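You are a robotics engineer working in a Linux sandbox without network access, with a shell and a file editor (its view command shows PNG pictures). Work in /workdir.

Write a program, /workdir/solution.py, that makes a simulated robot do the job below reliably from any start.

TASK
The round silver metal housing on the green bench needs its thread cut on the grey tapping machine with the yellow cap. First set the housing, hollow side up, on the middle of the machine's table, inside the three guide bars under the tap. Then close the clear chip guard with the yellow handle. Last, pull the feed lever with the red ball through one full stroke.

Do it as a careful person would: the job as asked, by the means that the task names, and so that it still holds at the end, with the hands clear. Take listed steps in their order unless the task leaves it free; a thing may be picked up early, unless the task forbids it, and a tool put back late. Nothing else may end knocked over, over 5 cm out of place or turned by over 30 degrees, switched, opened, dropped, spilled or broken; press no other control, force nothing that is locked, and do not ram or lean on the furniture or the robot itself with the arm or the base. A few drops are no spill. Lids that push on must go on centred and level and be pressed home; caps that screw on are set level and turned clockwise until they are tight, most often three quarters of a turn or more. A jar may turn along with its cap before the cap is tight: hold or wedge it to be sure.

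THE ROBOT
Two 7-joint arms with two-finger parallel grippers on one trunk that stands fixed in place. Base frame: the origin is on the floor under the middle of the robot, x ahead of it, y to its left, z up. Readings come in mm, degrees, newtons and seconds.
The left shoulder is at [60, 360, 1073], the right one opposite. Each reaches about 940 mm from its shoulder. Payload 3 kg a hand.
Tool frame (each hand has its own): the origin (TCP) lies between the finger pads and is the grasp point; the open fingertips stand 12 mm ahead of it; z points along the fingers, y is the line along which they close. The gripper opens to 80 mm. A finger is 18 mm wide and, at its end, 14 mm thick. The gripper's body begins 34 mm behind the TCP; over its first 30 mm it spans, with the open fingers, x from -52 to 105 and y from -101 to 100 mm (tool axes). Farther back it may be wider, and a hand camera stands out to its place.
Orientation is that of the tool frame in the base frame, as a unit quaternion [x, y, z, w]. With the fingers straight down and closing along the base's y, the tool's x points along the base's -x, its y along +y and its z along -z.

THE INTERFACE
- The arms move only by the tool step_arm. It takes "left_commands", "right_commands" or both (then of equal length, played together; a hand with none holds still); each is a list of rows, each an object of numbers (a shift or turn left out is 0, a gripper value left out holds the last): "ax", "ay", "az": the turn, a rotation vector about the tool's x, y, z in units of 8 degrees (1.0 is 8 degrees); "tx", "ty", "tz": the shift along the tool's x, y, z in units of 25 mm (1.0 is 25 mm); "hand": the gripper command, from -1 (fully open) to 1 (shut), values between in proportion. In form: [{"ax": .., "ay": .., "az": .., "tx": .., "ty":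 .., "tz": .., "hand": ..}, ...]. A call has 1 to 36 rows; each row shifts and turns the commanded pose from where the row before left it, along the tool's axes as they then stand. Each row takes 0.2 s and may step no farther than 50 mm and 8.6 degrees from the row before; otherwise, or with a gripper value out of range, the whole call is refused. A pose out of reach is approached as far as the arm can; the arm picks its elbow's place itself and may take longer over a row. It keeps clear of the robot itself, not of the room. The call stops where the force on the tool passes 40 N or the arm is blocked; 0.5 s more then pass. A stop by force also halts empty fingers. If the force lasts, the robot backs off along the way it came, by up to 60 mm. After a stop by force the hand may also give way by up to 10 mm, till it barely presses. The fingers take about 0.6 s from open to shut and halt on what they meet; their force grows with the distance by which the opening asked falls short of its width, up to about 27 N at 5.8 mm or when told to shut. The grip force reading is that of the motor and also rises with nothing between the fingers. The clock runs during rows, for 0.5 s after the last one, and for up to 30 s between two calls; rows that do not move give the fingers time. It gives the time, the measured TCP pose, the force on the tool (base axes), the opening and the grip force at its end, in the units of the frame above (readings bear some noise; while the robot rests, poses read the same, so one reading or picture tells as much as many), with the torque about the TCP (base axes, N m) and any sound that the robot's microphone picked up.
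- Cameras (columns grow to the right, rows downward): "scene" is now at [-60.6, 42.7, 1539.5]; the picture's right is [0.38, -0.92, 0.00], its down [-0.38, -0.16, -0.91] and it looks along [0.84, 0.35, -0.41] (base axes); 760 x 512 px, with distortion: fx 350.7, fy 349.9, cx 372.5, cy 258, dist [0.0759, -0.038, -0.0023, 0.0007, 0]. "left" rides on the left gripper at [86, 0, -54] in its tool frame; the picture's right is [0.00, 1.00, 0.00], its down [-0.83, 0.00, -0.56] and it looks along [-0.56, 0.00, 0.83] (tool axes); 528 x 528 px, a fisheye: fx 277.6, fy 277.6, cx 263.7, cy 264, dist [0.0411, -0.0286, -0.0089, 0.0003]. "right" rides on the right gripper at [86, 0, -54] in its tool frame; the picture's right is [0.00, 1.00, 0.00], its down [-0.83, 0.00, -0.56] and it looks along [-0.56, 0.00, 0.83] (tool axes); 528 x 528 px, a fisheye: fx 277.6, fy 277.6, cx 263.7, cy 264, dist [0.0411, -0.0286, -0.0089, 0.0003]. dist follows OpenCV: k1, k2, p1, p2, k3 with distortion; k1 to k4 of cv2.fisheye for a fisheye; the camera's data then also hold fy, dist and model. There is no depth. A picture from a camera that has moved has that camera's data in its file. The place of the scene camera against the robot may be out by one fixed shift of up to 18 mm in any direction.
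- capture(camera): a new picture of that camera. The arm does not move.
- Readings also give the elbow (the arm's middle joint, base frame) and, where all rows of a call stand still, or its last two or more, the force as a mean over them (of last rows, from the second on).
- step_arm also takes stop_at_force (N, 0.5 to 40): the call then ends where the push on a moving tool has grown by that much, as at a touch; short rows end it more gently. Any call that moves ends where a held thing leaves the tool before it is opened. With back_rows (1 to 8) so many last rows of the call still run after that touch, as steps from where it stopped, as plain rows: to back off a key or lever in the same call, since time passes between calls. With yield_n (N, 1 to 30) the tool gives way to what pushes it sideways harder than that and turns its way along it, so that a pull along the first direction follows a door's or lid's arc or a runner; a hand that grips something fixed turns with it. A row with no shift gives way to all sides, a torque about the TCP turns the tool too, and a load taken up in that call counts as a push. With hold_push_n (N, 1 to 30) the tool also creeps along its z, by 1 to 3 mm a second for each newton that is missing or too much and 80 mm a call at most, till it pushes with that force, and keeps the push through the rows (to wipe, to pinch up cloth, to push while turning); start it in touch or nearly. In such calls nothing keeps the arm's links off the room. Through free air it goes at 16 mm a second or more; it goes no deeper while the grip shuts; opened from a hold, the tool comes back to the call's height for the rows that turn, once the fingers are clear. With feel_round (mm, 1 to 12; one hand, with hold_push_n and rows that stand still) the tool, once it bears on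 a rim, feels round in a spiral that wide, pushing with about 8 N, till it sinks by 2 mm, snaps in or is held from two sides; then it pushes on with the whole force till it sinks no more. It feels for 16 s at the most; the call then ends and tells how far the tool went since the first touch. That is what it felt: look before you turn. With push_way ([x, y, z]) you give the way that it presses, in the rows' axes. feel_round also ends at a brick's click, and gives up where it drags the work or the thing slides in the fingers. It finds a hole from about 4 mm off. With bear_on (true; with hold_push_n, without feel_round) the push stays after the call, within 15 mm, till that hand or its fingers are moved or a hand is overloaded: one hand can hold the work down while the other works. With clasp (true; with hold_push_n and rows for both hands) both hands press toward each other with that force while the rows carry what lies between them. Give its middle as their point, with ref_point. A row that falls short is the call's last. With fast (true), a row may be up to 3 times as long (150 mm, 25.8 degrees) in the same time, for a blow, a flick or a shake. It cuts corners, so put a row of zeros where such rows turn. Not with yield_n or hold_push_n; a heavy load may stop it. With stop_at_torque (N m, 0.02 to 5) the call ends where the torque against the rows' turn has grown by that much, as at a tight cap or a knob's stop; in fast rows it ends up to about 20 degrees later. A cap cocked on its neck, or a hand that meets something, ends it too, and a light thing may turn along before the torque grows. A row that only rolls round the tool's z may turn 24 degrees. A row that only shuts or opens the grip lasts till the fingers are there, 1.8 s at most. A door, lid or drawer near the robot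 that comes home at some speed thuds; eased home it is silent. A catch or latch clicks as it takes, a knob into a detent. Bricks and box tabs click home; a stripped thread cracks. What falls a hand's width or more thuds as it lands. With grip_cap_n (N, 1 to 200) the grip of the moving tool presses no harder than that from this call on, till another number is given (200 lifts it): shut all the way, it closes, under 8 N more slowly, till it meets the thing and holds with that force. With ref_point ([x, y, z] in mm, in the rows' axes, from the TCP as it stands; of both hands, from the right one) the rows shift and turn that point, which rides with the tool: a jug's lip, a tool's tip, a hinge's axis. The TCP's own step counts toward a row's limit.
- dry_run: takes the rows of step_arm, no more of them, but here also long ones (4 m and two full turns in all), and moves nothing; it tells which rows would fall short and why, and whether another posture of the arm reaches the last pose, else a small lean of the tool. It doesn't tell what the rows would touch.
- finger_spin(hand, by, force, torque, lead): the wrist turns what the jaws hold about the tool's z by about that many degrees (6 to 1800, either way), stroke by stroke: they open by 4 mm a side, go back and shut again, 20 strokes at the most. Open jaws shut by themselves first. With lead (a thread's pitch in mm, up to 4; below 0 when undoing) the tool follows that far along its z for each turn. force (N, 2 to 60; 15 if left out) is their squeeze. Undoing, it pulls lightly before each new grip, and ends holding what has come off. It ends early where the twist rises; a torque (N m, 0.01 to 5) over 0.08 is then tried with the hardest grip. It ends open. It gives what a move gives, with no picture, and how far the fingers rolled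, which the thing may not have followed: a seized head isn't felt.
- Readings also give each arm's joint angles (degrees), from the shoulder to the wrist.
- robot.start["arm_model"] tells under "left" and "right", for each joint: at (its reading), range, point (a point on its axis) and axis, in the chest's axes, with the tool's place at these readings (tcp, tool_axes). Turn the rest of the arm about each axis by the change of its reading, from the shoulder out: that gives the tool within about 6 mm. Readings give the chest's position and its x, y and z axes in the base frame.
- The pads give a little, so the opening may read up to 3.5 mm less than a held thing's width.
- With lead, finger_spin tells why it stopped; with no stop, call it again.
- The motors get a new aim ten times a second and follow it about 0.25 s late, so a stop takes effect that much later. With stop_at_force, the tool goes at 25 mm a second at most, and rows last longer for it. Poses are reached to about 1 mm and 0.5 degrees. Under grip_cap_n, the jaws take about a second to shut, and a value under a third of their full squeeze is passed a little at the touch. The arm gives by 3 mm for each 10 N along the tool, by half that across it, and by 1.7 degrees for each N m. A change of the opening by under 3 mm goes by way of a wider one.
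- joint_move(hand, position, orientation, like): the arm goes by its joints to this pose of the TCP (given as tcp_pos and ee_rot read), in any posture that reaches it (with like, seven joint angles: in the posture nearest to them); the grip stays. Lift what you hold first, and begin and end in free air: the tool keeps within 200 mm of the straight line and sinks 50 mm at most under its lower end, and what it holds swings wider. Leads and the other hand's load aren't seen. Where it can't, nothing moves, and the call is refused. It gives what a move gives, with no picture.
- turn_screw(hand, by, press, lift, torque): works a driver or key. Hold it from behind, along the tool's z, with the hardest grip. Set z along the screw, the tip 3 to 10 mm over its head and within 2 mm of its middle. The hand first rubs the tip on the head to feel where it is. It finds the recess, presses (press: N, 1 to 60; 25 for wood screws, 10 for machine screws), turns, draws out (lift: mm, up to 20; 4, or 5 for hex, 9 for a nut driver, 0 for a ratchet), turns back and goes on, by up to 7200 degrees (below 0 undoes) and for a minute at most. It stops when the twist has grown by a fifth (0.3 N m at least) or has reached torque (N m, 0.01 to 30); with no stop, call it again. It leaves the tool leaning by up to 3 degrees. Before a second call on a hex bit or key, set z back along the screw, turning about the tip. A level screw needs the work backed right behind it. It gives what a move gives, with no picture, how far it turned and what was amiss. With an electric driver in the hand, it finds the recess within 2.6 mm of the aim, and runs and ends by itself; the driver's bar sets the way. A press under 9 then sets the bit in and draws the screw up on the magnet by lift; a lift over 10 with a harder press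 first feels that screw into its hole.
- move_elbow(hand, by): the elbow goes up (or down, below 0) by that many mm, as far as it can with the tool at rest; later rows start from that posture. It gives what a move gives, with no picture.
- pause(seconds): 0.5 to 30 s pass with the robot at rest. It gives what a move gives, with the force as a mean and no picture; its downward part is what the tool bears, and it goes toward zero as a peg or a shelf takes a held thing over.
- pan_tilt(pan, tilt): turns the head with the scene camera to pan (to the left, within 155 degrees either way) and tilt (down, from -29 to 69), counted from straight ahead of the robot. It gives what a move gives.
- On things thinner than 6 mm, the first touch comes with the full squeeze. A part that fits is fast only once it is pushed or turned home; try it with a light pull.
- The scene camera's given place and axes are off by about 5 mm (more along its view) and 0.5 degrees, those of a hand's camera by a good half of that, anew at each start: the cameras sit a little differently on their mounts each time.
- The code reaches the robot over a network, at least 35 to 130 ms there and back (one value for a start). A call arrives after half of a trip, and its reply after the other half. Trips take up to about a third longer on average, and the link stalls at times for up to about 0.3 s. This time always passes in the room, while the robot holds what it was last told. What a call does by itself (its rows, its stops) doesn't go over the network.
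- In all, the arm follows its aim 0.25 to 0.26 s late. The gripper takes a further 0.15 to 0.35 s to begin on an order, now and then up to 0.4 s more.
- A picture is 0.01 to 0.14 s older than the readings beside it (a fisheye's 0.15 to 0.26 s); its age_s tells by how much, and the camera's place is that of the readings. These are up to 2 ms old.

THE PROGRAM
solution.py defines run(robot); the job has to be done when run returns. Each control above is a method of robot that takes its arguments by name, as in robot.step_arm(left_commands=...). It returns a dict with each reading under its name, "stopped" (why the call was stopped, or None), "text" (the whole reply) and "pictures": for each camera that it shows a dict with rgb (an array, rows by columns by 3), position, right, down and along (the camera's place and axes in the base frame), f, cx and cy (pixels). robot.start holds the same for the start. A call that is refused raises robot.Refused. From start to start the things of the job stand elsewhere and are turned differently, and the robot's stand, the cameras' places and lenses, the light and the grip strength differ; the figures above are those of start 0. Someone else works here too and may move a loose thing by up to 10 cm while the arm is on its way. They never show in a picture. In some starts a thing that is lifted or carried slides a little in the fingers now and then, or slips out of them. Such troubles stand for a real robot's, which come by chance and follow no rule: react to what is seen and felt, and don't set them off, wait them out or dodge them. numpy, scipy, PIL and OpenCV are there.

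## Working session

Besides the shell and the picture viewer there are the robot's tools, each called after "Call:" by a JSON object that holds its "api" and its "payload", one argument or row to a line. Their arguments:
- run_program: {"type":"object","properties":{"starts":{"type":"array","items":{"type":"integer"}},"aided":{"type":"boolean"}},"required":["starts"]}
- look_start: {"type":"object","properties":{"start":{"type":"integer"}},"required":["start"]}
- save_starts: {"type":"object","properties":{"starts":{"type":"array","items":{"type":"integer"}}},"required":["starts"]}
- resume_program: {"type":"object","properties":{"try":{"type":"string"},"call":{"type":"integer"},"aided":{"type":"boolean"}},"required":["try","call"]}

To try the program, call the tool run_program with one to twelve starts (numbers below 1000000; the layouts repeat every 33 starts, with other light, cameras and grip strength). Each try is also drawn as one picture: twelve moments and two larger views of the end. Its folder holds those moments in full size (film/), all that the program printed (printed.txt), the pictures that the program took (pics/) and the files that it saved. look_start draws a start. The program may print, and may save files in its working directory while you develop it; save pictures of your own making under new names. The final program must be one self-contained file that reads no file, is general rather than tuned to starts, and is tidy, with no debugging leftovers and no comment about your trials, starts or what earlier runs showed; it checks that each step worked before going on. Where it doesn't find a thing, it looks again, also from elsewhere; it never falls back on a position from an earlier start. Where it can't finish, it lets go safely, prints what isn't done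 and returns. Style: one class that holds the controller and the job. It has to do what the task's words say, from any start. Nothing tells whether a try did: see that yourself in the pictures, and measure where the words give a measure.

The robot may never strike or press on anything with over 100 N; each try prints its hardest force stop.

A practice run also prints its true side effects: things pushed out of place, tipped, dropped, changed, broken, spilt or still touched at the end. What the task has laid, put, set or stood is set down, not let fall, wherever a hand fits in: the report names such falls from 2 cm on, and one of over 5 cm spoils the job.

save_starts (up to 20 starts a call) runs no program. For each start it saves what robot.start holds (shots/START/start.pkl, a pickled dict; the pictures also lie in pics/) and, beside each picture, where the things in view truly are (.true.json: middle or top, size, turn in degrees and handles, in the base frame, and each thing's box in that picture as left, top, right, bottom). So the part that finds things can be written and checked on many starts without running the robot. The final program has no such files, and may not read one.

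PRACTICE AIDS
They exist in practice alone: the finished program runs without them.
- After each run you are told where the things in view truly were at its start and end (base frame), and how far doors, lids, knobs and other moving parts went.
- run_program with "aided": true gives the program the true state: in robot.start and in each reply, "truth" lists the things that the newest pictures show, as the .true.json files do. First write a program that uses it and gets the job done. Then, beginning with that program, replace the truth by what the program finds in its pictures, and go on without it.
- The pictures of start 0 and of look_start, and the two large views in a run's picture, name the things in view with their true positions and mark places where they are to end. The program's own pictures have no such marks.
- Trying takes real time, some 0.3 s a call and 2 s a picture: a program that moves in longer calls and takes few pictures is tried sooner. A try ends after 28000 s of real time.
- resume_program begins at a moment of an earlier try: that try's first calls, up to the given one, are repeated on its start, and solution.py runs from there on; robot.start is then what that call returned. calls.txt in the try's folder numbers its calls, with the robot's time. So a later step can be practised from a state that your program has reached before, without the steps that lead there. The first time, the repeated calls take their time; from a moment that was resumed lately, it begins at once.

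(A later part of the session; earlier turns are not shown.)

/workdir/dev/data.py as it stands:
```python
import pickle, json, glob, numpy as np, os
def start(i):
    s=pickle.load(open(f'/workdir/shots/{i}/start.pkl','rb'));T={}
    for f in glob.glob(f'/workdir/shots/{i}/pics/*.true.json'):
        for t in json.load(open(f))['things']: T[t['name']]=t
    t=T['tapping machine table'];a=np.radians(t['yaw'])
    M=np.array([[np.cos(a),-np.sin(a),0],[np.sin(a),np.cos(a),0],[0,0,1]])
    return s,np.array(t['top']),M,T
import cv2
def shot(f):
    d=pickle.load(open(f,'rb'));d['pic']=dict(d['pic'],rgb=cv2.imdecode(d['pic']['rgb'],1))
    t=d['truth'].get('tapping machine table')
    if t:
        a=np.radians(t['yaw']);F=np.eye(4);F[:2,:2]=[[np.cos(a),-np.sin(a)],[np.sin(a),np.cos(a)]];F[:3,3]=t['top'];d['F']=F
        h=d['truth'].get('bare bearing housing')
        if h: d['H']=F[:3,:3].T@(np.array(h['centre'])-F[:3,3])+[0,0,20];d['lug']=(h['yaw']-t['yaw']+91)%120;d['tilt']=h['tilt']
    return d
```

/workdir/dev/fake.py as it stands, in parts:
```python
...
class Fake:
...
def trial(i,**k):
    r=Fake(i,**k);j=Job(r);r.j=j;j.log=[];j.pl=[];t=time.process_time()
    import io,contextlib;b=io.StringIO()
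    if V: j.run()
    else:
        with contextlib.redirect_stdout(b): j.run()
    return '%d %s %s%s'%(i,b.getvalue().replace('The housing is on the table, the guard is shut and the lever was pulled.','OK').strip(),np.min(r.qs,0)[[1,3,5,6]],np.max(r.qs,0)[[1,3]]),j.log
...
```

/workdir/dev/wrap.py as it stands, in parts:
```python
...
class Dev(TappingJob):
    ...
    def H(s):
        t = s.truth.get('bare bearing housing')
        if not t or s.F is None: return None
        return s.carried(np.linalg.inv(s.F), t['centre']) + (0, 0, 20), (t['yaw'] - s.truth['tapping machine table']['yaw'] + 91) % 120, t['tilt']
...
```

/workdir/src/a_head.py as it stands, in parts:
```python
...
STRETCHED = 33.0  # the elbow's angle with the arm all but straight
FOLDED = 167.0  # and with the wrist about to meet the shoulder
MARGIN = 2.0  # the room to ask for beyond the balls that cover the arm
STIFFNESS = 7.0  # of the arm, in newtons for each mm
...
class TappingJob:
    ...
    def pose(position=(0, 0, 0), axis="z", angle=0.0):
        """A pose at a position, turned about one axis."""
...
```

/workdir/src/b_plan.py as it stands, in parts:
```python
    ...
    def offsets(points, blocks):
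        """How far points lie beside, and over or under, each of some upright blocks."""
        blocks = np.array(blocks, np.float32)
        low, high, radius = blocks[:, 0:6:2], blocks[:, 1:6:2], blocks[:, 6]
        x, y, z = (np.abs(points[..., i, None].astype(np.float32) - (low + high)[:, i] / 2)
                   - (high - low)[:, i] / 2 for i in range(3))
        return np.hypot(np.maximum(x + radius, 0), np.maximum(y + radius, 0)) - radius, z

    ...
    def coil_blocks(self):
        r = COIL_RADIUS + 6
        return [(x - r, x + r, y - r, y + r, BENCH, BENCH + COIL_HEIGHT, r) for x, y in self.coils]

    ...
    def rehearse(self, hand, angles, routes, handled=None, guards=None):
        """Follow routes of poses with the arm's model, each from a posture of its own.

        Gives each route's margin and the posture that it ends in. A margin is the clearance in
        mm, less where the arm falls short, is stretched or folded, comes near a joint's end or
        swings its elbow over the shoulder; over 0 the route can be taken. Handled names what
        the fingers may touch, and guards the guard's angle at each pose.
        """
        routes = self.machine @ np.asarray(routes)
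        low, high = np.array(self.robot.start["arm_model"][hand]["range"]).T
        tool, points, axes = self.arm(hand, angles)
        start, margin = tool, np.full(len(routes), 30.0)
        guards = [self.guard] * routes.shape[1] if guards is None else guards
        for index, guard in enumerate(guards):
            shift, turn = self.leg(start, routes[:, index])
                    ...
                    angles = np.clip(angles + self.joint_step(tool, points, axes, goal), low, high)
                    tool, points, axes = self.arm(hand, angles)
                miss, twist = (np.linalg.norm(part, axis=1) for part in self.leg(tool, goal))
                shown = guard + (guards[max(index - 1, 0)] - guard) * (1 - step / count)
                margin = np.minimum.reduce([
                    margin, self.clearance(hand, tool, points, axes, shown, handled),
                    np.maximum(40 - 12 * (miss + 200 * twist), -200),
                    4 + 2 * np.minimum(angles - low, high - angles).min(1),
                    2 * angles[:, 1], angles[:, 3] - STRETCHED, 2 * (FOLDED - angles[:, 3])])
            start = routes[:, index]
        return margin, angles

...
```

```bash
cd /workdir && cat src/c_eye.py; cat dev/build.py; cat dev/t_two.py; cat dev/all.sh
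```

```text
    # ------------------------------------------------------------------ seeing

    @staticmethod
    def project(picture, points):
        """The columns and rows at which points of the base frame show; far off if they don't."""
        axes = np.array([picture[name] for name in ("right", "down", "along")], np.float32)
        local = (np.asarray(points) - picture["position"]).astype(np.float32) @ axes.T
        depth = np.maximum(local[..., 2], 1e-3)
        x, y = np.clip(local[..., 0] / depth, -9, 9), np.clip(local[..., 1] / depth, -9, 9)
        square = x * x + y * y + 1e-12
        k = [float(term) for term in picture["dist"]]
        if picture["model"] == "fisheye":
            angle = np.arctan(np.sqrt(square))
            scale = angle * np.polyval(k[::-1] + [1], angle * angle) / np.sqrt(square)
            u, v = x * scale, y * scale
            shown = (angle < 1.03) & (y < 0.8)  # the hand's body hides what lies lower
        else:
            scale = 1 + square * (k[0] + square * (k[1] + square * k[4]))
            u = x * scale + 2 * k[2] * x * y + k[3] * (square + 2 * x * x)
            v = y * scale + 2 * k[3] * x * y + k[2] * (square + 2 * y * y)
            shown = square < 2
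        return (np.where(shown, u * picture["f"] + picture["cx"], -999).astype(np.float32),
                np.where(shown, v * picture["fy"] + picture["cy"], -999).astype(np.float32))

    @staticmethod
    def sample(image, columns, rows):
        return cv2.remap(image, columns, rows, cv2.INTER_LINEAR)

    @staticmethod
    def blurred(image, width):
        return cv2.GaussianBlur(image, (0, 0), width)

    def colours(self, picture):
        """How much each pixel looks like each of the colours that matter, from 0 to 1."""
        red, green, blue = np.log(picture["rgb"].astype(np.float32) + 12).transpose(2, 0, 1)
        warm, sunny, leafy = red - green, green - blue, green - (red + blue) / 2

        def over(values, low, high):
            return np.clip((values - low) / (high - low), 0, 1)

        return {"yellow": over(sunny, 0.45, 0.8) * over(warm, 0.5, 0.35) * over(warm, -0.2, -0.05),
                "red": over(warm, 0.45, 0.8) * over(sunny, 0.5, 0.3),
                "copper": over(warm, 0.2, 0.4) * over(sunny, 0.1, 0.3),
                "green": over(leafy, 0.12, 0.24) * over(warm, -0.08, -0.2),
                "black": over(np.maximum(red, green), 4.1, 3.7)}

    def edges(self, picture):
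        """Each pixel's edge, as a vector at twice its normal's angle; faint and strong alike."""
        if "edges" not in picture:
            logs = self.blurred(np.log(picture["rgb"].astype(np.float32) + 25), 1.0)
            layers = np.dstack([logs.mean(2), 2.5 * (logs[..., 1] - logs[..., 0])])
            across, down = (cv2.Sobel(layers, -1, 1 - i, i, scale=1 / 8) for i in (0, 1))
            double = np.dstack([(across ** 2 - down ** 2).sum(2), 2 * (across * down).sum(2)])
            power = (across ** 2 + down ** 2).sum(2)
            usual = np.sqrt(self.blurred(power, 4) + np.median(power) + 1e-4)
            picture["edges"] = double / (np.sqrt(power + 1e-9) * usual)[..., None]
        return picture["edges"]

    def edge_score(self, picture, lines, blur):
        """A function that tells how well short lines, carried by poses, lie on a picture's edges.

        The poses are in the machine's frame.
        """
        edges = self.blurred(self.edges(picture), blur) if blur else self.edges(picture)

        def score(poses):
            poses = self.machine @ poses
            ends = lines.reshape(-1, 3) @ np.swapaxes(poses[:, :3, :3], 1, 2) + poses[:, None, :3, 3]
            u, v = (part.reshape(len(poses), -1, 2) for part in self.project(picture, ends))
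            du, dv = u[..., 1] - u[..., 0], v[..., 1] - v[..., 0]
            found = self.sample(edges, u.min(2) + np.abs(du) / 2, v.mean(2))
            fit = (found[..., 0] * (dv * dv - du * du) - found[..., 1] * 2 * du * dv) \
                / (du * du + dv * dv + 1e-6)
            return np.where(u.min(2) > 0, fit, 0).mean(1)

        return score

    @staticmethod
    def varied(pose, changes):
        """A pose shifted and turned about its origin, by rows of three mm and three degrees."""
        poses = np.tile(pose, (len(changes), 1, 1))
        poses[:, :3, 3] += changes[:, :3]
        poses[:, :3, :3] = Rotation.from_rotvec(changes[:, 3:], degrees=True).as_matrix() \
            @ pose[:3, :3]
        return poses

    def fit(self, score, pose, spread, rounds=6, count=250):
        """The pose of the highest score near a given one, by ever narrower random trials."""
        spread = np.array(spread, float)
        middle, scatter = np.zeros(6), np.diag(spread ** 2)
        for _ in range(rounds):
            trials = np.clip(self.random.multivariate_normal(middle, scatter, count),
                             -2.5 * spread, 2.5 * spread)
            best = trials[np.argsort(-score(self.varied(pose, trials)))[:count // 12]]
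            middle, scatter = best.mean(0), 1.2 * np.cov(best.T) + 0.1 * scatter
        pose = self.varied(pose, middle[None])
        return pose[0], score(pose)[0]

    def sharpness(self, picture, pose):
        """How many pixels a mm takes up at a pose."""
        return picture["f"] / np.linalg.norm(
            self.carried(self.machine, pose[:3, 3]) - picture["position"])

    def fit_lines(self, picture, lines, guesses, spread):
        """The pose near one of some guesses at which short lines lie best on a picture's edges."""
        reach = max(spread) * self.sharpness(picture, guesses[0])
        stages = [(self.edge_score(picture, lines, blur), np.multiply(spread, min(size / reach, 1)))
                  for blur, size in ((np.clip(reach / 4, 1.5, 5), reach), (1.2, 5), (0, 2))]
        fits = []
        for pose in guesses:
            for score, narrowed in stages:
                pose, best = self.fit(score, pose, narrowed)
            fits.append((pose, best))
        return max(fits, key=lambda fit: fit[1])

    @staticmethod
    def arc(centre, radius, count, first=0, last=360):
        """Short lines along a level arc."""
        angles = np.radians(np.linspace(first, last, 2 * count + 1)[1::2, None] + (-1, 1))
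        return centre + radius * np.stack([np.cos(angles), np.sin(angles), 0 * angles], -1)

    @staticmethod
    def line(start, end, count):
        """Short lines along a straight one."""
        shares = np.linspace(0, 1, 2 * count + 1)[1::2, None, None] + [[-0.01], [0.01]]
        return start + shares * np.subtract(end, start)

    def plan_view(self, picture, image, height):
        """An image laid out on a level plane over the bench; with each cell's place."""
        x, y = np.meshgrid(np.arange(-100, 460, CELL), np.arange(-480, 520, CELL), indexing="ij")
        places = np.dstack([x, y, np.full(x.shape, height)])
        return self.sample(image, *self.project(picture, self.carried(self.machine, places))), places

    @staticmethod
    def ring_mean(view, inner, outer):
        """A plan view's mean over a ring round each cell."""
        steps = np.arange(-(outer // CELL), outer // CELL + 1) * CELL
        radius = np.hypot(*np.meshgrid(steps, steps))
        ring = ((radius >= inner) & (radius <= outer)).astype(np.float32)
        return cv2.filter2D(view, -1, ring / ring.sum(), borderType=cv2.BORDER_CONSTANT)

    def read_mount(self, picture, hand):
        """Learn where a hand's camera really sits, by how the open fingers show in its picture."""
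        lines = np.concatenate([self.line((9, y * side, z), (9, y_end * side, z_end), 8)
                                for (y, z), (y_end, z_end) in FINGER_EDGES for side in (1, -1)])
        tool = np.linalg.inv(self.machine) @ self.measured_pose(hand)
        seen, score = self.fit_lines(picture, lines, [tool] * 3, (4, 4, 4, 0, 0, 0))
        self.debug = score
        if score > 0.6:
            self.mounts[hand] = self.carried(np.linalg.inv(self.machine @ seen), picture["position"])

    def machine_score(self, picture, colours, blur):
        """A function that tells how well the machine's colours show at poses of the base frame."""
        images = {name: self.blurred(image, blur) for name, image in colours.items()}

        def score(poses):
            total = 0
            for colour, weight, low, high in PATCHES:
                points = np.array(list(itertools.product(*(
                    np.linspace(a, b, 4 if a != b else 1) for a, b in zip(low, high)))))
                points = points @ np.swapaxes(poses[:, :3, :3], 1, 2) + poses[:, None, :3, 3]
                total += weight * self.sample(images[colour], *self.project(picture, points)).mean(1)
            return total / sum(max(patch[1], 0) for patch in PATCHES)

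        return score

    def read_machine(self, picture):
        """Set the machine's frame roughly, by its yellow cap and what stands round that."""
        colours = self.colours(picture)
        x, y = np.meshgrid(np.arange(0, 1300, 14), np.arange(-1200, 1200, 14))
        caps = np.dstack([x, y, np.full(x.shape, TABLE_HEIGHT + 400)])
        caps = caps[self.sample(self.blurred(colours["yellow"], 3),
                                *self.project(picture, caps)) > 0.75]
        if not len(caps):
            return False
        caps = caps[self.random.integers(len(caps), size=6000)]
        facing = np.degrees(np.arctan2(-caps[:, 1], -caps[:, 0]))
        poses = self.varied(np.eye(4), np.column_stack([
            caps[:, :2] + self.random.normal(0, 15, (len(caps), 2)),
            np.tile((TABLE_HEIGHT, 0, 0), (len(caps), 1)),
            facing + self.random.uniform(-70, 70, len(caps))]))
        rough, fine = (self.machine_score(picture, colours, blur) for blur in (4, 1.5))
        fits = [self.fit(fine, self.fit(rough, pose, (20, 20, 8, 0, 0, 8))[0], (8, 8, 6, 0, 0, 3))
                for pose in poses[np.argsort(-rough(poses))[:3]]]
        frame, score = max(fits, key=lambda fit: fit[1])
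        if score < 0.55:
            return False
        self.machine = self.pose((0, 0, TABLE_HEIGHT - frame[2, 3])) @ frame
        self.read_table(picture, 25)
        return True

    def read_table(self, picture, spread):
        """Correct the machine's frame by the table's outline and its guide bars."""
        lines = [self.line((TABLE_FRONT, -88, 0), (TABLE_FRONT, 88, 0), 22),
                 self.line((TABLE_FRONT, -88, BENCH), (TABLE_FRONT, 88, BENCH), 8),
                 self.line((-64.5, -42, 6), (-64.5, 42, 6), 8)]
        for side in (1, -1):
            lines += [self.line((-120, 110.3 * side, 0), (78, 110.3 * side, 0), 16),
                      self.arc((78, 88.3 * side, 0), 22, 8, 0, 90 * side)]
            lines += [self.line((-42, y * side, 6.5), (42, y * side, 6.5), 8) for y in (64, 75)]
            lines += [self.line((x, 66 * side, 6.5), (x, 73 * side, 6.5), 3) for x in (-44.5, 43.5)]
        change, score = self.fit_lines(picture, np.concatenate(lines), [np.eye(4)] * 3,
                                       np.array([1, 1, 0, 0, 0, 0.15]) * spread)
        self.debug = score
        if score > 0.4:
            self.machine = self.machine @ change
        return score > 0.4

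    def read_coils(self, picture):
        """Note the copper rings with a black middle; those that don't show are kept."""
        colours = self.colours(picture)
        height = BENCH + COIL_HEIGHT - 4
        copper, places = self.plan_view(picture, colours["copper"], height)
        black = self.plan_view(picture, colours["black"], height)[0]
        shown = self.plan_view(picture, np.ones_like(colours["black"]), height)[0]
        like = self.ring_mean(copper, 30, 48) * self.ring_mean(black, 0, 24) \
            * (self.ring_mean(shown, 0, 64) > 0.99)
        while like.max() > 0.12:
            place = places[np.unravel_index(like.argmax(), like.shape)]
            self.coils = [coil for coil in self.coils if np.linalg.norm(coil - place[:2]) > 60]
            self.coils.append(place[:2])
            like[np.linalg.norm(places - place, axis=2) < 2 * COIL_RADIUS - 5] = 0

    def spot_housing(self, picture):
        """Place the housing roughly: on the disc of its size that is least like the bench."""
        green, places = self.plan_view(picture, self.colours(picture)["green"],
                                       BENCH + HOUSING_HEIGHT)
        shown = self.plan_view(picture, np.ones(picture["rgb"].shape[:2], np.float32), 0)[0]
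        like = self.ring_mean(shown - green, 0, 52) + self.ring_mean(green, 62, 80) / 2
        like[self.offsets(places, self.coil_blocks() + [TABLE])[0].min(2) < 30] = 0
        like[self.offsets(places, FIXTURES[-2:])[0].min(2) < 45] = 0
        like[places[..., 0] > BENCH_TOP[1] - 15] = 0
        self.debug = like, places
        if like.max() > 1.18:
            self.housing = self.pose(places[np.unravel_index(like.argmax(), like.shape)])
        return like.max() > 1.18

    def read_rim(self, picture, poses, loose=False):
        """The housing's pose, refined from the likeliest of some trial poses; or None.

        Loose lets it rise, sink and lean as well.
        """
        lines = np.concatenate([self.arc((0, 0, z), radius, count) for radius, z, count in RINGS])
        blur = np.clip(1.2 * self.sharpness(picture, poses[len(poses) // 2]), 1.5, 3.5)
        like = self.edge_score(picture, lines, blur)(poses)
        guesses = []
        for _ in range(3):
            guesses.append(poses[like.argmax()])
            like[np.linalg.norm((poses - guesses[-1])[:, :3, 3], axis=1) < 7] = -1
        pose, score = self.fit_lines(picture, lines, guesses, (3, 3) + (3 * loose,) * 3 + (0,))
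        self.debug = score
        return pose if score > 0.65 else None

    def around(self, pose, reach, heights=(0,)):
        """Trial poses on a level grid round a pose, at some heights over it."""
        steps = np.arange(-reach, reach + 1, CELL)
        return self.varied(pose, np.array(list(
            itertools.product(steps, steps, heights, [0], [0], [0])), float))

    def resting_poses(self, place, reach):
        """Trial poses round a place: standing on the bench or the table, and leaning on its edge."""
        poses = self.around(self.pose((*place[:2], 0)), reach)
        middles = poses[:, :3, 3].copy()
        gap, *near = (self.offsets(middles + step, [TABLE])[0][:, 0]
                      for step in ((0, 0, 0), (1, 0, 0), (0, 1, 0)))
        poses[:, 2, 3] = HOUSING_HEIGHT + np.where(gap < 0, 0, BENCH)
        edge = (gap > 0) & (gap < HOUSING_RADIUS)
        outward = np.column_stack([near[0] - gap, near[1] - gap, 0 * gap])[edge]
        lean = np.arctan2(-BENCH, gap[edge, None] + 0.85 * HOUSING_RADIUS)
        feet = middles[edge] + (BENCH + HOUSING_RADIUS * np.sin(lean)) * (0, 0, 1)
        leaning = self.varied(np.eye(4), np.hstack([
            feet, np.degrees(lean) * np.cross((0, 0, 1), outward)]))
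        return poses[~edge | (gap > HOUSING_RADIUS - 6)], leaning @ self.pose((0, 0, HOUSING_HEIGHT))

    def read_housing(self, picture):
        """Seek the housing, hollow side up, round its last place; set its pose and lugs' angle."""
        standing, leaning = self.resting_poses(self.housing[:3, 3], 132)
        pose = self.read_rim(picture, standing)
        if pose is None and len(leaning):
            pose = self.read_rim(picture, leaning, loose=True)
        if pose is None:
            return False
        lugs = np.concatenate([self.carried(self.pose(axis="z", angle=angle), np.concatenate([
            self.arc((54, 0, 0), 6, 12), self.arc((54, 0, 0), 2.5, 6)])) for angle in (0, 120, 240)])
        turns = np.array([pose @ self.pose(axis="z", angle=angle) for angle in range(120)])
        self.housing = pose
        self.lugs = float(self.edge_score(picture, lugs, 0.8)(turns).argmax())
        return True

    def read_guard(self, picture):
        """The guard's angle, by where its yellow handle shows and how long it looks."""
        angles = np.arange(0.0, GUARD_OPEN + 1)
        yellow = self.blurred(self.colours(picture)["yellow"], 2)

        def shown(steps):
            places = np.array([self.handle_at(angle) for angle in angles])[:, None] \
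                + np.outer(np.concatenate([steps, -steps]), (0, 1, 0))
            return self.sample(yellow, *self.project(picture, self.carried(self.machine, places)))

        like = shown(HANDLE_END - np.arange(1, 12)).mean(1) \
            - shown(HANDLE_END + np.arange(1, 12)).mean(1)
        self.debug = like
        return angles[like.argmax()] if like.max() > 0.55 else None

    def read_lamp(self, picture):
        """Whether the OK lamp shines like the power lamp beside it; None if that doesn't show."""
        green = self.blurred(picture["rgb"][..., 1].astype(np.float32), 1.5)
        window = np.array(list(itertools.product([0], range(-12, 13, 2), range(-12, 13, 2))))
        power, ok = self.sample(green, *self.project(picture, self.carried(
            self.machine, np.array([ON_LAMP + window, OK_LAMP + window]))))
        self.debug = power.max(), np.median(power), ok.max(), np.median(ok)
        if power.max() < max(2 * np.median(power), 120):
            return None
        return ok.max() > 0.7 * power.max()
import sys,glob
src=''.join(open(f).read() for f in sorted(glob.glob('/workdir/src/[a-z]_*.py')))
open('/workdir/dev/sol.py','w').write(src)
mode=sys.argv[1] if len(sys.argv)>1 else None
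if mode=='final': open('/workdir/solution.py','w').write(src)
elif mode: open('/workdir/solution.py','w').write(src+'\n\n'+open('/workdir/dev/wrap.py').read()+'\n'+''.join(a+'\n' for a in sys.argv[2:]))
import fake,sys,time
t=time.time()
a,b=fake.trial(1,**eval(sys.argv[1]));print(a,' | '.join(b)[:900],'%.0f s'%(time.time()-t))
export OMP_NUM_THREADS=1 OPENBLAS_NUM_THREADS=1; (python3 fake.py q ${A:-0 1 2 3 4 5 6 7 8 9} > f1.txt 2>&1 & python3 fake.py q ${B:-10 11 12 13 14 15 16 17 18 19} > f2.txt 2>&1; wait); cat f1.txt f2.txt | grep -v "^The hand stays" | cut -c1-230
```

```bash
cd /workdir && cat dev/fake.py; cat dev/wrap.py; cd dev; python3 build.py; time python3 t_two.py "dict(H=(210,-40),lug=33,stand=(875,0,-45))"
```

```text
import numpy as np, sol, time, sys, pickle
from scipy.spatial.transform import Rotation as Rot
from data import start
np.set_printoptions(precision=0,suppress=True,linewidth=170)
COILS=pickle.load(open('/workdir/dev/coils.pkl','rb'))
class Fake:
    class Refused(Exception): pass
    def __init__(s,i,H=None,lug=None,stand=None):
        s.start,o,M,T=start(i);s.F=np.eye(4);s.F[:3,:3]=M;s.F[:3,3]=o
        h=T['bare bearing housing'];s.H=np.eye(4);s.H[:3,3]=M.T@(np.array(h['centre'])-o)+[0,0,20]
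        if H is not None:s.H[:2,3]=H
        if stand: s.F=np.linalg.inv(sol.TappingJob.pose((stand[0],stand[1],-835),'z',180-stand[2]))
        s.lug=(h['yaw']-T['tapping machine table']['yaw']+91)%120 if lug is None else lug
        s.coils=[c-[4,0] for c in COILS[i]];s.q={h:np.array(s.start[h+'_joint angles']) for h in sol.HANDS};s.w={h:80. for h in sol.HANDS};s.hold=None;s.t=0;s.n=0;s.cmd={};s.pics=0;s.qs=[]
    def T(s,h): return s.j.arm(h,s.q[h][None])[0][0]
    def out(s,stop=None):
        d={'stopped':stop};s.n+=1
        for h in sol.HANDS:
            T=s.T(h);d.update({h+'_tcp_pos':T[:3,3].tolist(),h+'_ee_rot':Rot.from_matrix(T[:3,:3]).as_quat().tolist(),h+'_joint angles':s.q[h].tolist(),h+'_grip_width':s.w[h],h+'_ft_force':[0,0,0]})
        return d
    def ik(s,h,G,n):
        lo,hi=np.array(s.start['arm_model'][h]['range']).T
        for _ in range(n):
            t,p,a=s.j.arm(h,s.q[h][None]);s.q[h]=np.clip(s.q[h]+s.j.joint_step(t,p,a,G[None])[0],lo,hi)
    def joint_move(s,hand,position,orientation,like):
        G=np.eye(4);G[:3,3]=position;G[:3,:3]=Rot.from_quat(orientation).as_matrix();s.q[hand]=np.array(like);s.ik(hand,G,20);s.cmd[hand]=G;s.t+=4;return s.out()
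    def pause(s,seconds): s.t+=seconds;return s.out()
    def pan_tilt(s,pan,tilt): return s.out()
    def capture(s,camera): s.pics+=1;return {'pictures':{camera:{}}}
    def step_arm(s,stop_at_force=None,**k):
        (key,rows),=k.items();h=key.split('_')[0];assert len(rows)<=36
        for r in rows:
            D=np.eye(4);D[:3,3]=[25*r.get(a,0) for a in('tx','ty','tz')];rv=np.array([8*r.get(a,0) for a in('ax','ay','az')]);D[:3,:3]=Rot.from_rotvec(rv,degrees=True).as_matrix()
            assert np.linalg.norm(D[:3,3])<=50 and np.linalg.norm(rv)<=8.6
            s.cmd[h]=s.cmd[h]@D;s.ik(h,s.cmd[h],3);s.qs.append(s.q[h]);s.t+=max(.2,np.linalg.norm(D[:3,3])/25 if stop_at_force else 0);T=np.linalg.inv(s.F)@s.T(h)
            if 'hand' in r:
                w=40*(1-r['hand']);s.hold=None
                if w<1:
                    if np.linalg.norm(T[:3,3]-s.H[:3,3])<56: w=5;s.hold=np.linalg.inv(T)@s.H;s.lug0=s.lug
                    elif np.linalg.norm(T[:3,3]-s.j.ball_at(0))<10: w=35
                s.w[h]=w
            if s.hold is not None:
                H=T@s.hold;s.H=s.j.pose(H[:3,3]);s.lug=(s.lug0+np.degrees(np.arctan2(H[1,0],H[0,0])))%120
                fl=s.j.floor_under(H[:3,3])+40
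                if H[2,3]<fl-.5: s.H[2,3]=fl;s.cmd[h]=s.F@T;return s.out('touch')
            elif abs(s.w[h]-sol.PUSH_OPENING)<1 and T[2,3]<35 and s.H[2,3]>30:
                d=s.H[:2,3]-T[:2,3]
                if np.linalg.norm(d)<60:
                    z=T[:2,2]/np.linalg.norm(T[:2,2]);s.H[:2,3]=T[:2,3]+60*z
        if np.linalg.norm(s.T(h)[:3,3]-s.cmd[h][:3,3])>5: s.cmd[h]=s.T(h)
        s.t+=.5;return s.out()
class Job(sol.TappingJob):
    def read_machine(s,p): s.machine=s.robot.F;return True
    def read_table(s,p,sp): return True
    def read_coils(s,p): s.coils=s.robot.coils
    def spot_housing(s,p): s.housing=s.robot.H.copy();return True
    def read_housing(s,p): s.housing=s.robot.H.copy();s.lugs=s.robot.lug;return True
    def read_mount(s,p,h): s.mounts[h]=sol.CAMERA
    def read_rim(s,p,g,*a,**k):
        g=g[0].copy();g[:3,3]=s.robot.H[:3,3];return g
    def read_guard(s,p): return 0.
    def read_lamp(s,p): return True
    def force(s): return np.array([0,0,20.*(s.here()[2,3]<226)])
    def plan(s,hand,start,routes,costs,whim,**k):
        r=super().plan(hand,start,routes,costs,whim,**k);V>1 and r[0]<=2 and s.why(hand,start,list(r[3])+list(r[2]),handled=k.get('handled'));s.pl.append(hand[0]+('X' if r[0]<=s.least_margin else '%.0f/%.0f'%r[:2]));return r
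    def begin(s,what,*a,**k):
        s.pl=[]
        try: r=super().begin(what,*a,**k)
        finally: s.log.append(what.replace('the ','').replace('a view of ','@').replace('housing on table','push').replace('housing','H')+' '+' '.join(s.pl))
        if V: print(what,s.hand,s.pl,r[-1][:3,3],'hd %.0f %.0f tilt %.0f'%(s.heading(r[0]),s.heading(r[-1]),np.degrees(np.arccos(-r[0][2,2]))),s.reading('joint angles'))
        return r
    def move(s,*p,**k):
        ok=super().move(*p,**k)
        if V and not ok: print('  move failed',s.readings['stopped'],s.here()[:3,3],'goal',p[-1][:3,3],s.reading('joint angles'))
        return ok
    def why(s,hand,q,route,**k):
        rec=[];c=s.clearance
        def cl(h,tool,points,axes,g,hd):
            v=c(h,tool,points,axes,g,hd);rec.append((s.carried(np.linalg.inv(s.machine),tool[0,:3,3]),v[0],last[0]));return v
        arm=s.arm;last=[None]
        def ar(h,q): last[0]=q[0];return arm(h,q)
        s.clearance=cl;s.arm=ar;m=s.rehearse(hand,q[None],[route],**k)[0];del s.clearance,s.arm
        print('  margin',m)
        for r in rec[::max(len(rec)//12,1)]+[min(rec,key=lambda r:r[1])]: print('   ',r[0],'%.0f'%r[1],r[2])
V=0
def trial(i,**k):
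    r=Fake(i,**k);j=Job(r);r.j=j;j.log=[];j.pl=[];t=time.process_time()
    import io,contextlib;b=io.StringIO()
    if V: j.run()
    else:
        with contextlib.redirect_stdout(b): j.run()
    return '%d %s %s%s'%(i,b.getvalue().replace('The housing is on the table, the guard is shut and the lever was pulled.','OK').strip(),np.min(r.qs,0)[[1,3,5,6]],np.max(r.qs,0)[[1,3]]),j.log
if __name__=='__main__':
    V={'q':0,'v':1,'w':2}[sys.argv[1]]
    import os;exec(os.environ.get('SET',''))
    for i in map(int,sys.argv[2:]):
        a,b=trial(i);print(a,'' if V else ' | '.join(b),flush=True)
import pickle, sys, time
TRUE = 0
DUMP = 1
FORCES = 0
STOP = None
np.set_printoptions(precision=1, suppress=True, linewidth=170)


class Dev(TappingJob):
    def __init__(s, robot):
        s.log = open('log.txt', 'w', buffering=1); s.truth = {}; s.n = 0; s.calls = 0; s.F = None
        s.note(robot.start); super().__init__(robot)
    def p(s, *a): print('%3d' % s.calls, *a, file=s.log)
    def note(s, r):
        for t in r.get('truth') or []: s.truth[t['name']] = t
        t = s.truth.get('tapping machine table')
        if t: s.F = s.pose(t['top'], 'z', t['yaw'])
    def H(s):
        t = s.truth.get('bare bearing housing')
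        if not t or s.F is None: return None
        return s.carried(np.linalg.inv(s.F), t['centre']) + (0, 0, 20), (t['yaw'] - s.truth['tapping machine table']['yaw'] + 91) % 120, t['tilt']
    def Hs(s):
        h = s.H(); return '' if h is None else 'trueH %s lug %.0f tilt %s' % h
    def call(s, control, **a):
        s.calls += 1
        try: r = super().call(control, **a)
        except s.robot.Refused as e: s.p('REFUSED', control, str(e)[:300]); raise
        s.note(r)
        if r.get('stopped'): s.p('  STOP', r['stopped'][:60], s.hand and (s.here()[:3, 3], s.machine[:3, :3].T @ s.reading('ft_force')))
        for l in r.get('text', '').split('\n'):
            if 'heard' in l: s.p('  ', l)
        if control == 'joint_move': s.p('swing', a['hand'], np.array(r[a['hand'] + '_joint angles']) - a['like'], r['time_s'])
        return r
    def picture(s, camera):
        pic = super().picture(camera); s.n += 1
        if DUMP:
            d = {k: v for k, v in s.readings.items() if k not in ('pictures', 'arm_model', 'truth')}
            pickle.dump(dict(pic=dict(pic, rgb=cv2.imencode('.png', pic['rgb'])[1]), truth=s.truth, readings=d, who=sys._getframe(1).f_code.co_name, camera=camera, machine=s.machine, housing=s.housing, grip=s.grip), open('p%02d.pkl' % s.n, 'wb'))
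        return pic
    def begin(s, what, *a, **k):
        s.pl = []; s.pred = []; r = super().begin(what, *a, **k)
        s.p('BEGIN', what, s.hand, ' '.join(s.pl), 'hd %.0f>%.0f tilt %.0f' % (s.heading(r[0]), s.heading(r[-1]), np.degrees(np.arccos(-r[0][2, 2]))), 'q', s.reading('joint angles').round(), 'dq %.0f' % np.abs(s.reading('joint angles') - np.array(s.pred)).max(1).min(), 't', s.readings['time_s'])
        return r
    fs = []
    def plan(s, hand, start, routes, costs, whim, **k):
        r = super().plan(hand, start, routes, costs, whim, **k)
        s.pl.append(hand[0] + ('X' if r[0] <= s.least_margin else '%.0f/%.0f' % r[:2]))
        if r[0] > s.least_margin: s.pred.append(s.rehearse(hand, start[None], r[3][None])[1][0])
        return r
    def move(s, *p, **k):
        ok = super().move(*p, **k)
        if not ok and k.get('touch') is None: s.p('  move failed', s.here()[:3, 3], 'goal', p[-1][:3, 3], s.reading('joint angles'))
        return ok
    def set_fingers(s, o):
        w = super().set_fingers(o)
        if o == 0: s.p('  shut', w, 'at', s.here()[:3, 3], s.Hs())
        return w
    def read_machine(s, pic):
        ok = super().read_machine(pic); s.p('machine', ok, s.err()); return ok
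    def err(s):
        if s.F is None or s.machine is None: return ''
        E = np.linalg.inv(s.F) @ s.machine; return 'err %s %.1f' % (E[:2, 3], np.degrees(E[1, 0]))
    def read_table(s, pic, sp):
        ok = super().read_table(pic, sp); s.p('  p%02d table' % (s.n), ok, np.round(s.debug, 2), s.err())
        if TRUE and s.F is not None: s.machine = s.F.copy(); return True
        return ok
    def herr(s, pose):
        if pose is None: return 'None ' + s.Hs()
        h = s.H()
        return '%s lean %.1f' % (pose[:3, 3], s.lean(pose)) + ('' if h is None else ' err %s tilt %s' % (s.carried(np.linalg.inv(s.F) @ s.machine, pose[:3, 3]) - h[0], h[2]))
    def read_housing(s, pic):
        ok = super().read_housing(pic); h = s.H()
        s.p('  p%02d housing' % s.n, np.round(s.debug, 2), s.herr(s.housing if ok else None), 'lugs', s.lugs, h and round(h[1]), 'coils', np.array(s.coils).astype(int).ravel())
        if TRUE: s.housing = s.pose(h[0]); s.lugs = h[1]; return True
        return ok
    def read_rim(s, pic, guess, *a, **k):
        r = super().read_rim(pic, guess, *a, **k)
        if sys._getframe(1).f_code.co_name == 'read_housing': return r
        s.p('  p%02d rim' % s.n, np.round(s.debug, 2), s.herr(r), 'tcp', s.here()[:3, 3], 'w', s.reading('grip_width'))
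        return r
    def read_guard(s, pic):
        a = super().read_guard(pic); t = s.truth.get('tapping machine chip guard', {}).get('now'); s.p('  p%02d guard' % s.n, a, t, 'max %.2f' % s.debug.max())
        return t if TRUE else a
    def read_lamp(s, pic):
        a = super().read_lamp(pic); s.p('  p%02d lamp' % s.n, a, np.array(s.debug)); return a
    def force(s):
        f = super().force(); s.fs.append(f)
        if FORCES: s.p('  force', f, s.here()[:3, 3], s.reading('grip_width'), s.truth.get('tapping machine feed lever', {}).get('now'))
        return f
    def stroke(s, *a):
        s.fs = []; r = super().stroke(*a); F = np.array(s.fs); s.p('  stroke', r, len(F), 'side %.0f' % np.abs(F[:, 1]).max(), 'last', F[-3:, 2], 'max', np.linalg.norm(F[:-2], axis=1).max(initial=0).round()); return r
    def read_mount(s, pic, h):
        super().read_mount(pic, h); s.p('mount', h, s.mounts.get(h), round(s.debug, 2))
    def release(s):
        s.p('  release at', s.here()[:3, 3], s.Hs()); super().release()
    def run(s):
        try: super().run()
        except Exception:
            import traceback; s.p(traceback.format_exc())
        s.p('END', s.Hs(), {k[16:]: v['now'] for k, v in s.truth.items() if 'now' in v}, 't', s.readings['time_s'], 'cpu %.0f' % time.process_time())


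def run(robot):
    Dev(robot).run()
1 Not done: setting the housing on the table, closing the guard, pulling the lever (the arm found no clear way back from the machine). [  17.  128.  -28. -187.][ 75. 165.] @table r30/5 | @H r29/8 | H r7/9 | push rX r24/14 60 s
real	1m0.498s
user	0m52.028s
sys	0m8.643s
```

```bash
cd /workdir/dev && cat t_stand.py; python3 - <<'E'
import re
p='/workdir/src/b_plan.py';s=open(p).read()
s=s.replace("""                    2 * angles[:, 1], angles[:, 3] - STRETCHED, 2 * (FOLDED - angles[:, 3])])""","""                    2 * angles[:, 1], angles[:, 3] - STRETCHED, 2 * (FOLDED - angles[:, 3]),
                    angles[:, 5] - BENT_BACK])""")
s=s.replace("""mm, less where the arm falls short, is stretched or folded, comes near a joint's end or
        swings its elbow over the shoulder; over 0 the route can be taken. Handled names what
        the fingers may touch, and guards the guard's angle at each pose.""","""mm, less where the arm falls short, is stretched, folded or bent back, comes near a
        joint's end or swings its elbow over the shoulder; over 0 the route can be taken.
        Handled names what the fingers may touch, and guards the guard's angle at each pose.""")
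open(p,'w').write(s)
p='/workdir/src/a_head.py';s=open(p).read()
s=s.replace("""MARGIN = 2.0 ""","""BENT_BACK = -10.0  # the wrist's angle from which the hand is hard to get away again
MARGIN = 2.0 """)
open(p,'w').write(s)
E
python3 build.py; export OMP_NUM_THREADS=1 OPENBLAS_NUM_THREADS=1;  python3 t_two.py "dict(H=(210,-40),lug=33,stand=(875,0,-45))"; bash all.sh
```

```text
import numpy as np, sys, fake, sol
rng=np.random.default_rng(int(sys.argv[1]));yaw=int(sys.argv[2])
for Y in map(int,sys.argv[3:]):
    for X in (875,925):
        r=fake.Fake(1,stand=(X,Y,yaw));j=fake.Job(r);j.machine=r.F;j.coils=r.coils
        S=[j.shoulder(h) for h in sol.HANDS]
        while 1:
            p=rng.uniform((180,-60),(340,300))
            if j.offsets(np.array([*p,0]),j.coil_blocks()+[sol.TABLE])[0].min()>62 and min(np.hypot(*(s[:2]-p)) for s in S)<800: break
        a,b=fake.trial(1,H=p,lug=rng.uniform(0,120),stand=(X,Y,yaw))
        print((X,Y,yaw),[s[:2].astype(int).tolist() for s in S],p.astype(int),a.split('[')[0][:150].replace('setting the housing on the table, ','').replace('closing the guard, ','').replace('pulling the lever','').replace('\n',' '),' | '.join(x for x in b if 'X' in x or not 'OK' in a)[:170],flush=True)
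1 OK [  44.  126.    4. -193.][ 84. 165.] @table r30/5 | @H r29/8 | H r7/8 | push r15/0 | guard r14/5 | lever r19/2 | @lamps r27/2 18 s
0 OK [  14.   61.   18. -143.][ 75. 141.] @table l30/2 | @H l30/0 | H lX lX l7/16 l7/16 rX rX rX | push l23/8 | guard l13/4 | lever l28/3 | @lamps l30/5
1 OK [  55.   69.   44. -134.][ 87. 142.] @table l30/2 | @H l30/0 | H l9/14 | push l19/0 | guard l14/4 | lever l29/2 | @lamps l29/0
2 OK [  44.  126.   18. -197.][ 98. 165.] @table r30/5 | @H r8/16 | H rX rX rX rX rX lX lX lX rX rX rX rX lX lX lX | H r6/50 r9/56 | H r6/10 r9/11 | push r19/3 | guard r14/5 | lever r19/2 | @lamps r27/2
3 OK [  56.   42.   41. -135.][ 86. 126.] @table l30/2 | @H l29/0 | H l9/12 | push l20/0 | guard l14/4 | lever lX lX lX lX r9/9 | @lamps r25/0
4 OK [  47.   74.   44. -129.][ 85. 145.] @table r30/2 | @H r30/0 | H r12/14 | push r20/0 | guard r15/4 | lever r29/2 | @lamps r29/0
5 OK [  31.   58.   26. -205.][ 92. 134.] @table l30/2 | @H l30/0 | H l11/11 | push l22/4 | guard l14/4 | lever l25/4 | @lamps l30/0
6 OK [  40.   63.   55. -128.][ 85. 141.] @table r30/2 | @H r30/0 | H r3/15 rX r9/15 | push r22/4 | guard r14/4 | lever r29/2 | @lamps r29/0
7 OK [  59.   68.   34. -131.][ 93. 150.] @table r30/5 | @H r30/0 | H r9/17 | push r9/3 | guard r15/4 | lever r29/2 | @lamps r29/0
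8 OK [  54.   68.   27. -137.][ 91. 141.] @table r30/5 | @H r30/0 | H r9/16 | push r18/3 | guard r15/4 | lever r29/2 | @lamps r29/0
9 OK [  45.   73.   25. -205.][ 91. 135.] @table r30/2 | @H r30/0 | H r12/12 | push r9/0 | guard r15/4 | lever r29/2 | @lamps r29/0
10 OK [  28.   77.   13. -140.][ 78. 153.] @table l30/5 | @H l30/3 | H l7/13 | push l20/0 | guard l15/4 | lever l29/2 | @lamps l29/0
11 OK [  36.   68.   19. -153.][ 86. 140.] @table l30/5 | @H l30/0 | H l9/17 | push l20/0 | guard l15/4 | lever l29/2 | @lamps l29/0
12 OK [  45.   78.   29. -139.][ 83. 148.] @table l30/5 | @H l30/0 | H l9/17 | push l20/0 | guard l15/4 | lever l29/2 | @lamps l29/0
13 OK [  21.   61.   21. -199.][ 88. 126.] @table r30/2 | @H r30/0 | H r15/16 | push r22/0 | guard r15/4 | lever r28/3 | @lamps r30/0
14 OK [  25.   58.   21. -205.][ 91. 139.] @table l30/2 | @H l30/0 | H l12/11 | push l22/4 | guard l14/4 | lever l25/4 | @lamps l30/0
15 OK [  58.   81.   29. -206.][ 93. 143.] @table r30/2 | @H r30/0 | H r6/12 r8/15 | push r18/0 | guard r15/4 | lever r29/2 | @lamps r29/0
16 OK [  49.   63.   38. -132.][ 88. 132.] @table r30/2 | @H r30/0 | H r8/13 | push r20/0 | guard r15/4 | lever r28/3 | @lamps r30/0
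17 OK [  25.   64.   19. -204.][ 87. 138.] @table l30/2 | @H l29/3 | H l9/10 | push l22/7 | guard l14/4 | lever l28/3 | @lamps l30/0
18 OK [  13.   59.   23. -206.][ 86. 142.] @table l30/2 | @H l30/0 | H l9/19 | push l18/4 | guard l14/4 | lever l29/2 | @lamps l29/5
19 OK [  55.   41.   32. -181.][ 92. 130.] @table l30/2 | @H l30/0 | H l8/9 | push l19/0 | guard l14/4 | lever l8/4 | @lamps l27/0
```

```bash
cd /workdir/dev && cat > t_moved.py <<'E'
import numpy as np, sys, fake, sol
rng=np.random.default_rng(int(sys.argv[1]))
for i in map(int,sys.argv[2:]):
    r=fake.Fake(i);j=fake.Job(r);j.machine=r.F;j.coils=r.coils
    while 1:
        d=rng.uniform(-100,100,2);p=r.H[:2,3]+d
        if 40<np.hypot(*d)<100 and p[0]<350 and j.offsets(np.array([*p,0]),j.coil_blocks()+[sol.TABLE])[0].min()>60: break
    lug=round(rng.uniform(0,120));p=p.round()
    a,b=fake.trial(i,H=p,lug=lug)
    print(p.astype(int),lug,a[:190].replace('setting the housing on the table, ','').replace('closing the guard, ','').replace('pulling the lever','').replace('\n',' '),' | '.join(x for x in b if 'X' in x or not 'OK' in a)[:170],flush=True)
E
export OMP_NUM_THREADS=1 OPENBLAS_NUM_THREADS=1; (timeout 560 python3 t_moved.py 1 2 2 2 2 0 0 0 6 6 6 10 18 > m1.txt 2>&1 & timeout 560 python3 t_moved.py 2 1 3 4 5 7 8 9 11 12 13 14 15 16 17 19 2 2 > m2.txt 2>&1; wait); cat m1.txt m2.txt
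```

```text
[272 152] 17 2 OK [  44.  126.   54. -117.][ 93. 163.] H rX r3/16 rX rX lX lX lX
[255 128] 49 2 OK [  44.  126.   38. -121.][ 90. 165.] H r4/19 r5/16 rX rX lX lX lX
[280 -32] 90 2 OK [  44.  125.   14. -165.][ 90. 164.] 
[328  23] 54 2 OK [  44.  126.   56. -115.][ 89. 163.] 
[265 179] 24 0 OK [  12.   61.   16. -146.][ 75. 141.] H lX lX lX l7/16 rX rX rX
[290 248] 34 0 OK [  11.   60.    8. -154.][ 79. 141.] H lX lX lX l6/18 rX rX rX rX
[335 294] 115 0 OK [  11.   58.    8. -181.][ 81. 141.] H lX lX l6/20 lX rX rX rX rX
[226 261] 33 6 OK [  39.   63.   54. -128.][ 83. 148.] 
[184 176] 75 6 OK [  39.   63.   54. -128.][ 85. 132.] 
[236 276] 110 6 OK [  42.   63.   57. -128.][ 86. 151.] 
[230 -83] 71 10 OK [  33.   78.   19. -137.][ 78. 147.] 
[290 394] 61 18 OK [  55.   69.   45. -132.][ 88. 142.] 
[210 131] 98 1 OK [  58.   70.   42. -135.][ 89. 142.] 
[250  46] 7 3 OK [  61.   42.   41. -134.][ 90. 126.] lever lX lX lX lX r9/9
[219 273] 67 4 OK [  41.   73.   41. -130.][ 82. 138.] 
[261  72] 80 5 OK [  35.   58.   30. -204.][ 93. 134.] 
[315  39] 42 7 OK [  53.   67.   33. -132.][ 90. 146.] 
[315 300] 93 8 OK [  57.   68.   24. -177.][ 93. 141.] 
[165 322] 57 9 OK [  35.   73.   36. -131.][ 80. 145.] 
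[239 243] 106 11 OK [  21.   67.    7. -146.][ 82. 140.] 
[252 334] 77 12 OK [  32.   77.   17. -138.][ 78. 152.] 
[210 284] 53 13 OK [  35.   63.   25. -198.][ 92. 134.] 
[349 -26] 63 14 OK [  26.   58.   22. -205.][ 91. 148.] 
[146 164] 5 15 OK [  22.   79.   22. -135.][ 78. 142.] 
[278 200] 108 16 OK [  59.   61.   31. -145.][ 92. 140.] 
[261 -24] 117 17 OK [  52.   62.   26. -203.][ 90. 138.] 
[275  30] 49 19 OK [  54.   41.   34. -207.][ 94. 130.] 
[209  -3] 22 2 OK [  44.  126.   11. -191.][ 88. 163.] 
[291 -15] 2 2 OK [  44.  121.    8. -204.][ 96. 165.] H r6/21 rX r4/22 r5/16 lX lX lX lX
```

```bash
cd /workdir && python3 dev/build.py dev "TRUE=0" && python3 -c "import ast;ast.parse(open('solution.py').read())" && cat dev/brief.sh; df -h /workdir | tail -1
```

```text
#!/bin/bash
# unusual lines of run logs
for d in "$@"; do echo "== $d"; grep -v " rim [01]\.[0-9]* \[\| table True\|mount\|swing\|lamp True\|view of\|guard 0.0\| shut \|machine True\|release at\|housing [01]\.[0-9]* \[" $d/log.txt | sed 's/stopped in row//; s/array//g; s/the force on the tool changed\?/F/; s/(\(left\|right\) hand)://; s/END.*{.*}/END/; s/ q \[.*\] dq/ dq/' | cut -c1-130; done
/dev/vda        252G  2.2G   79G   3% /
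```

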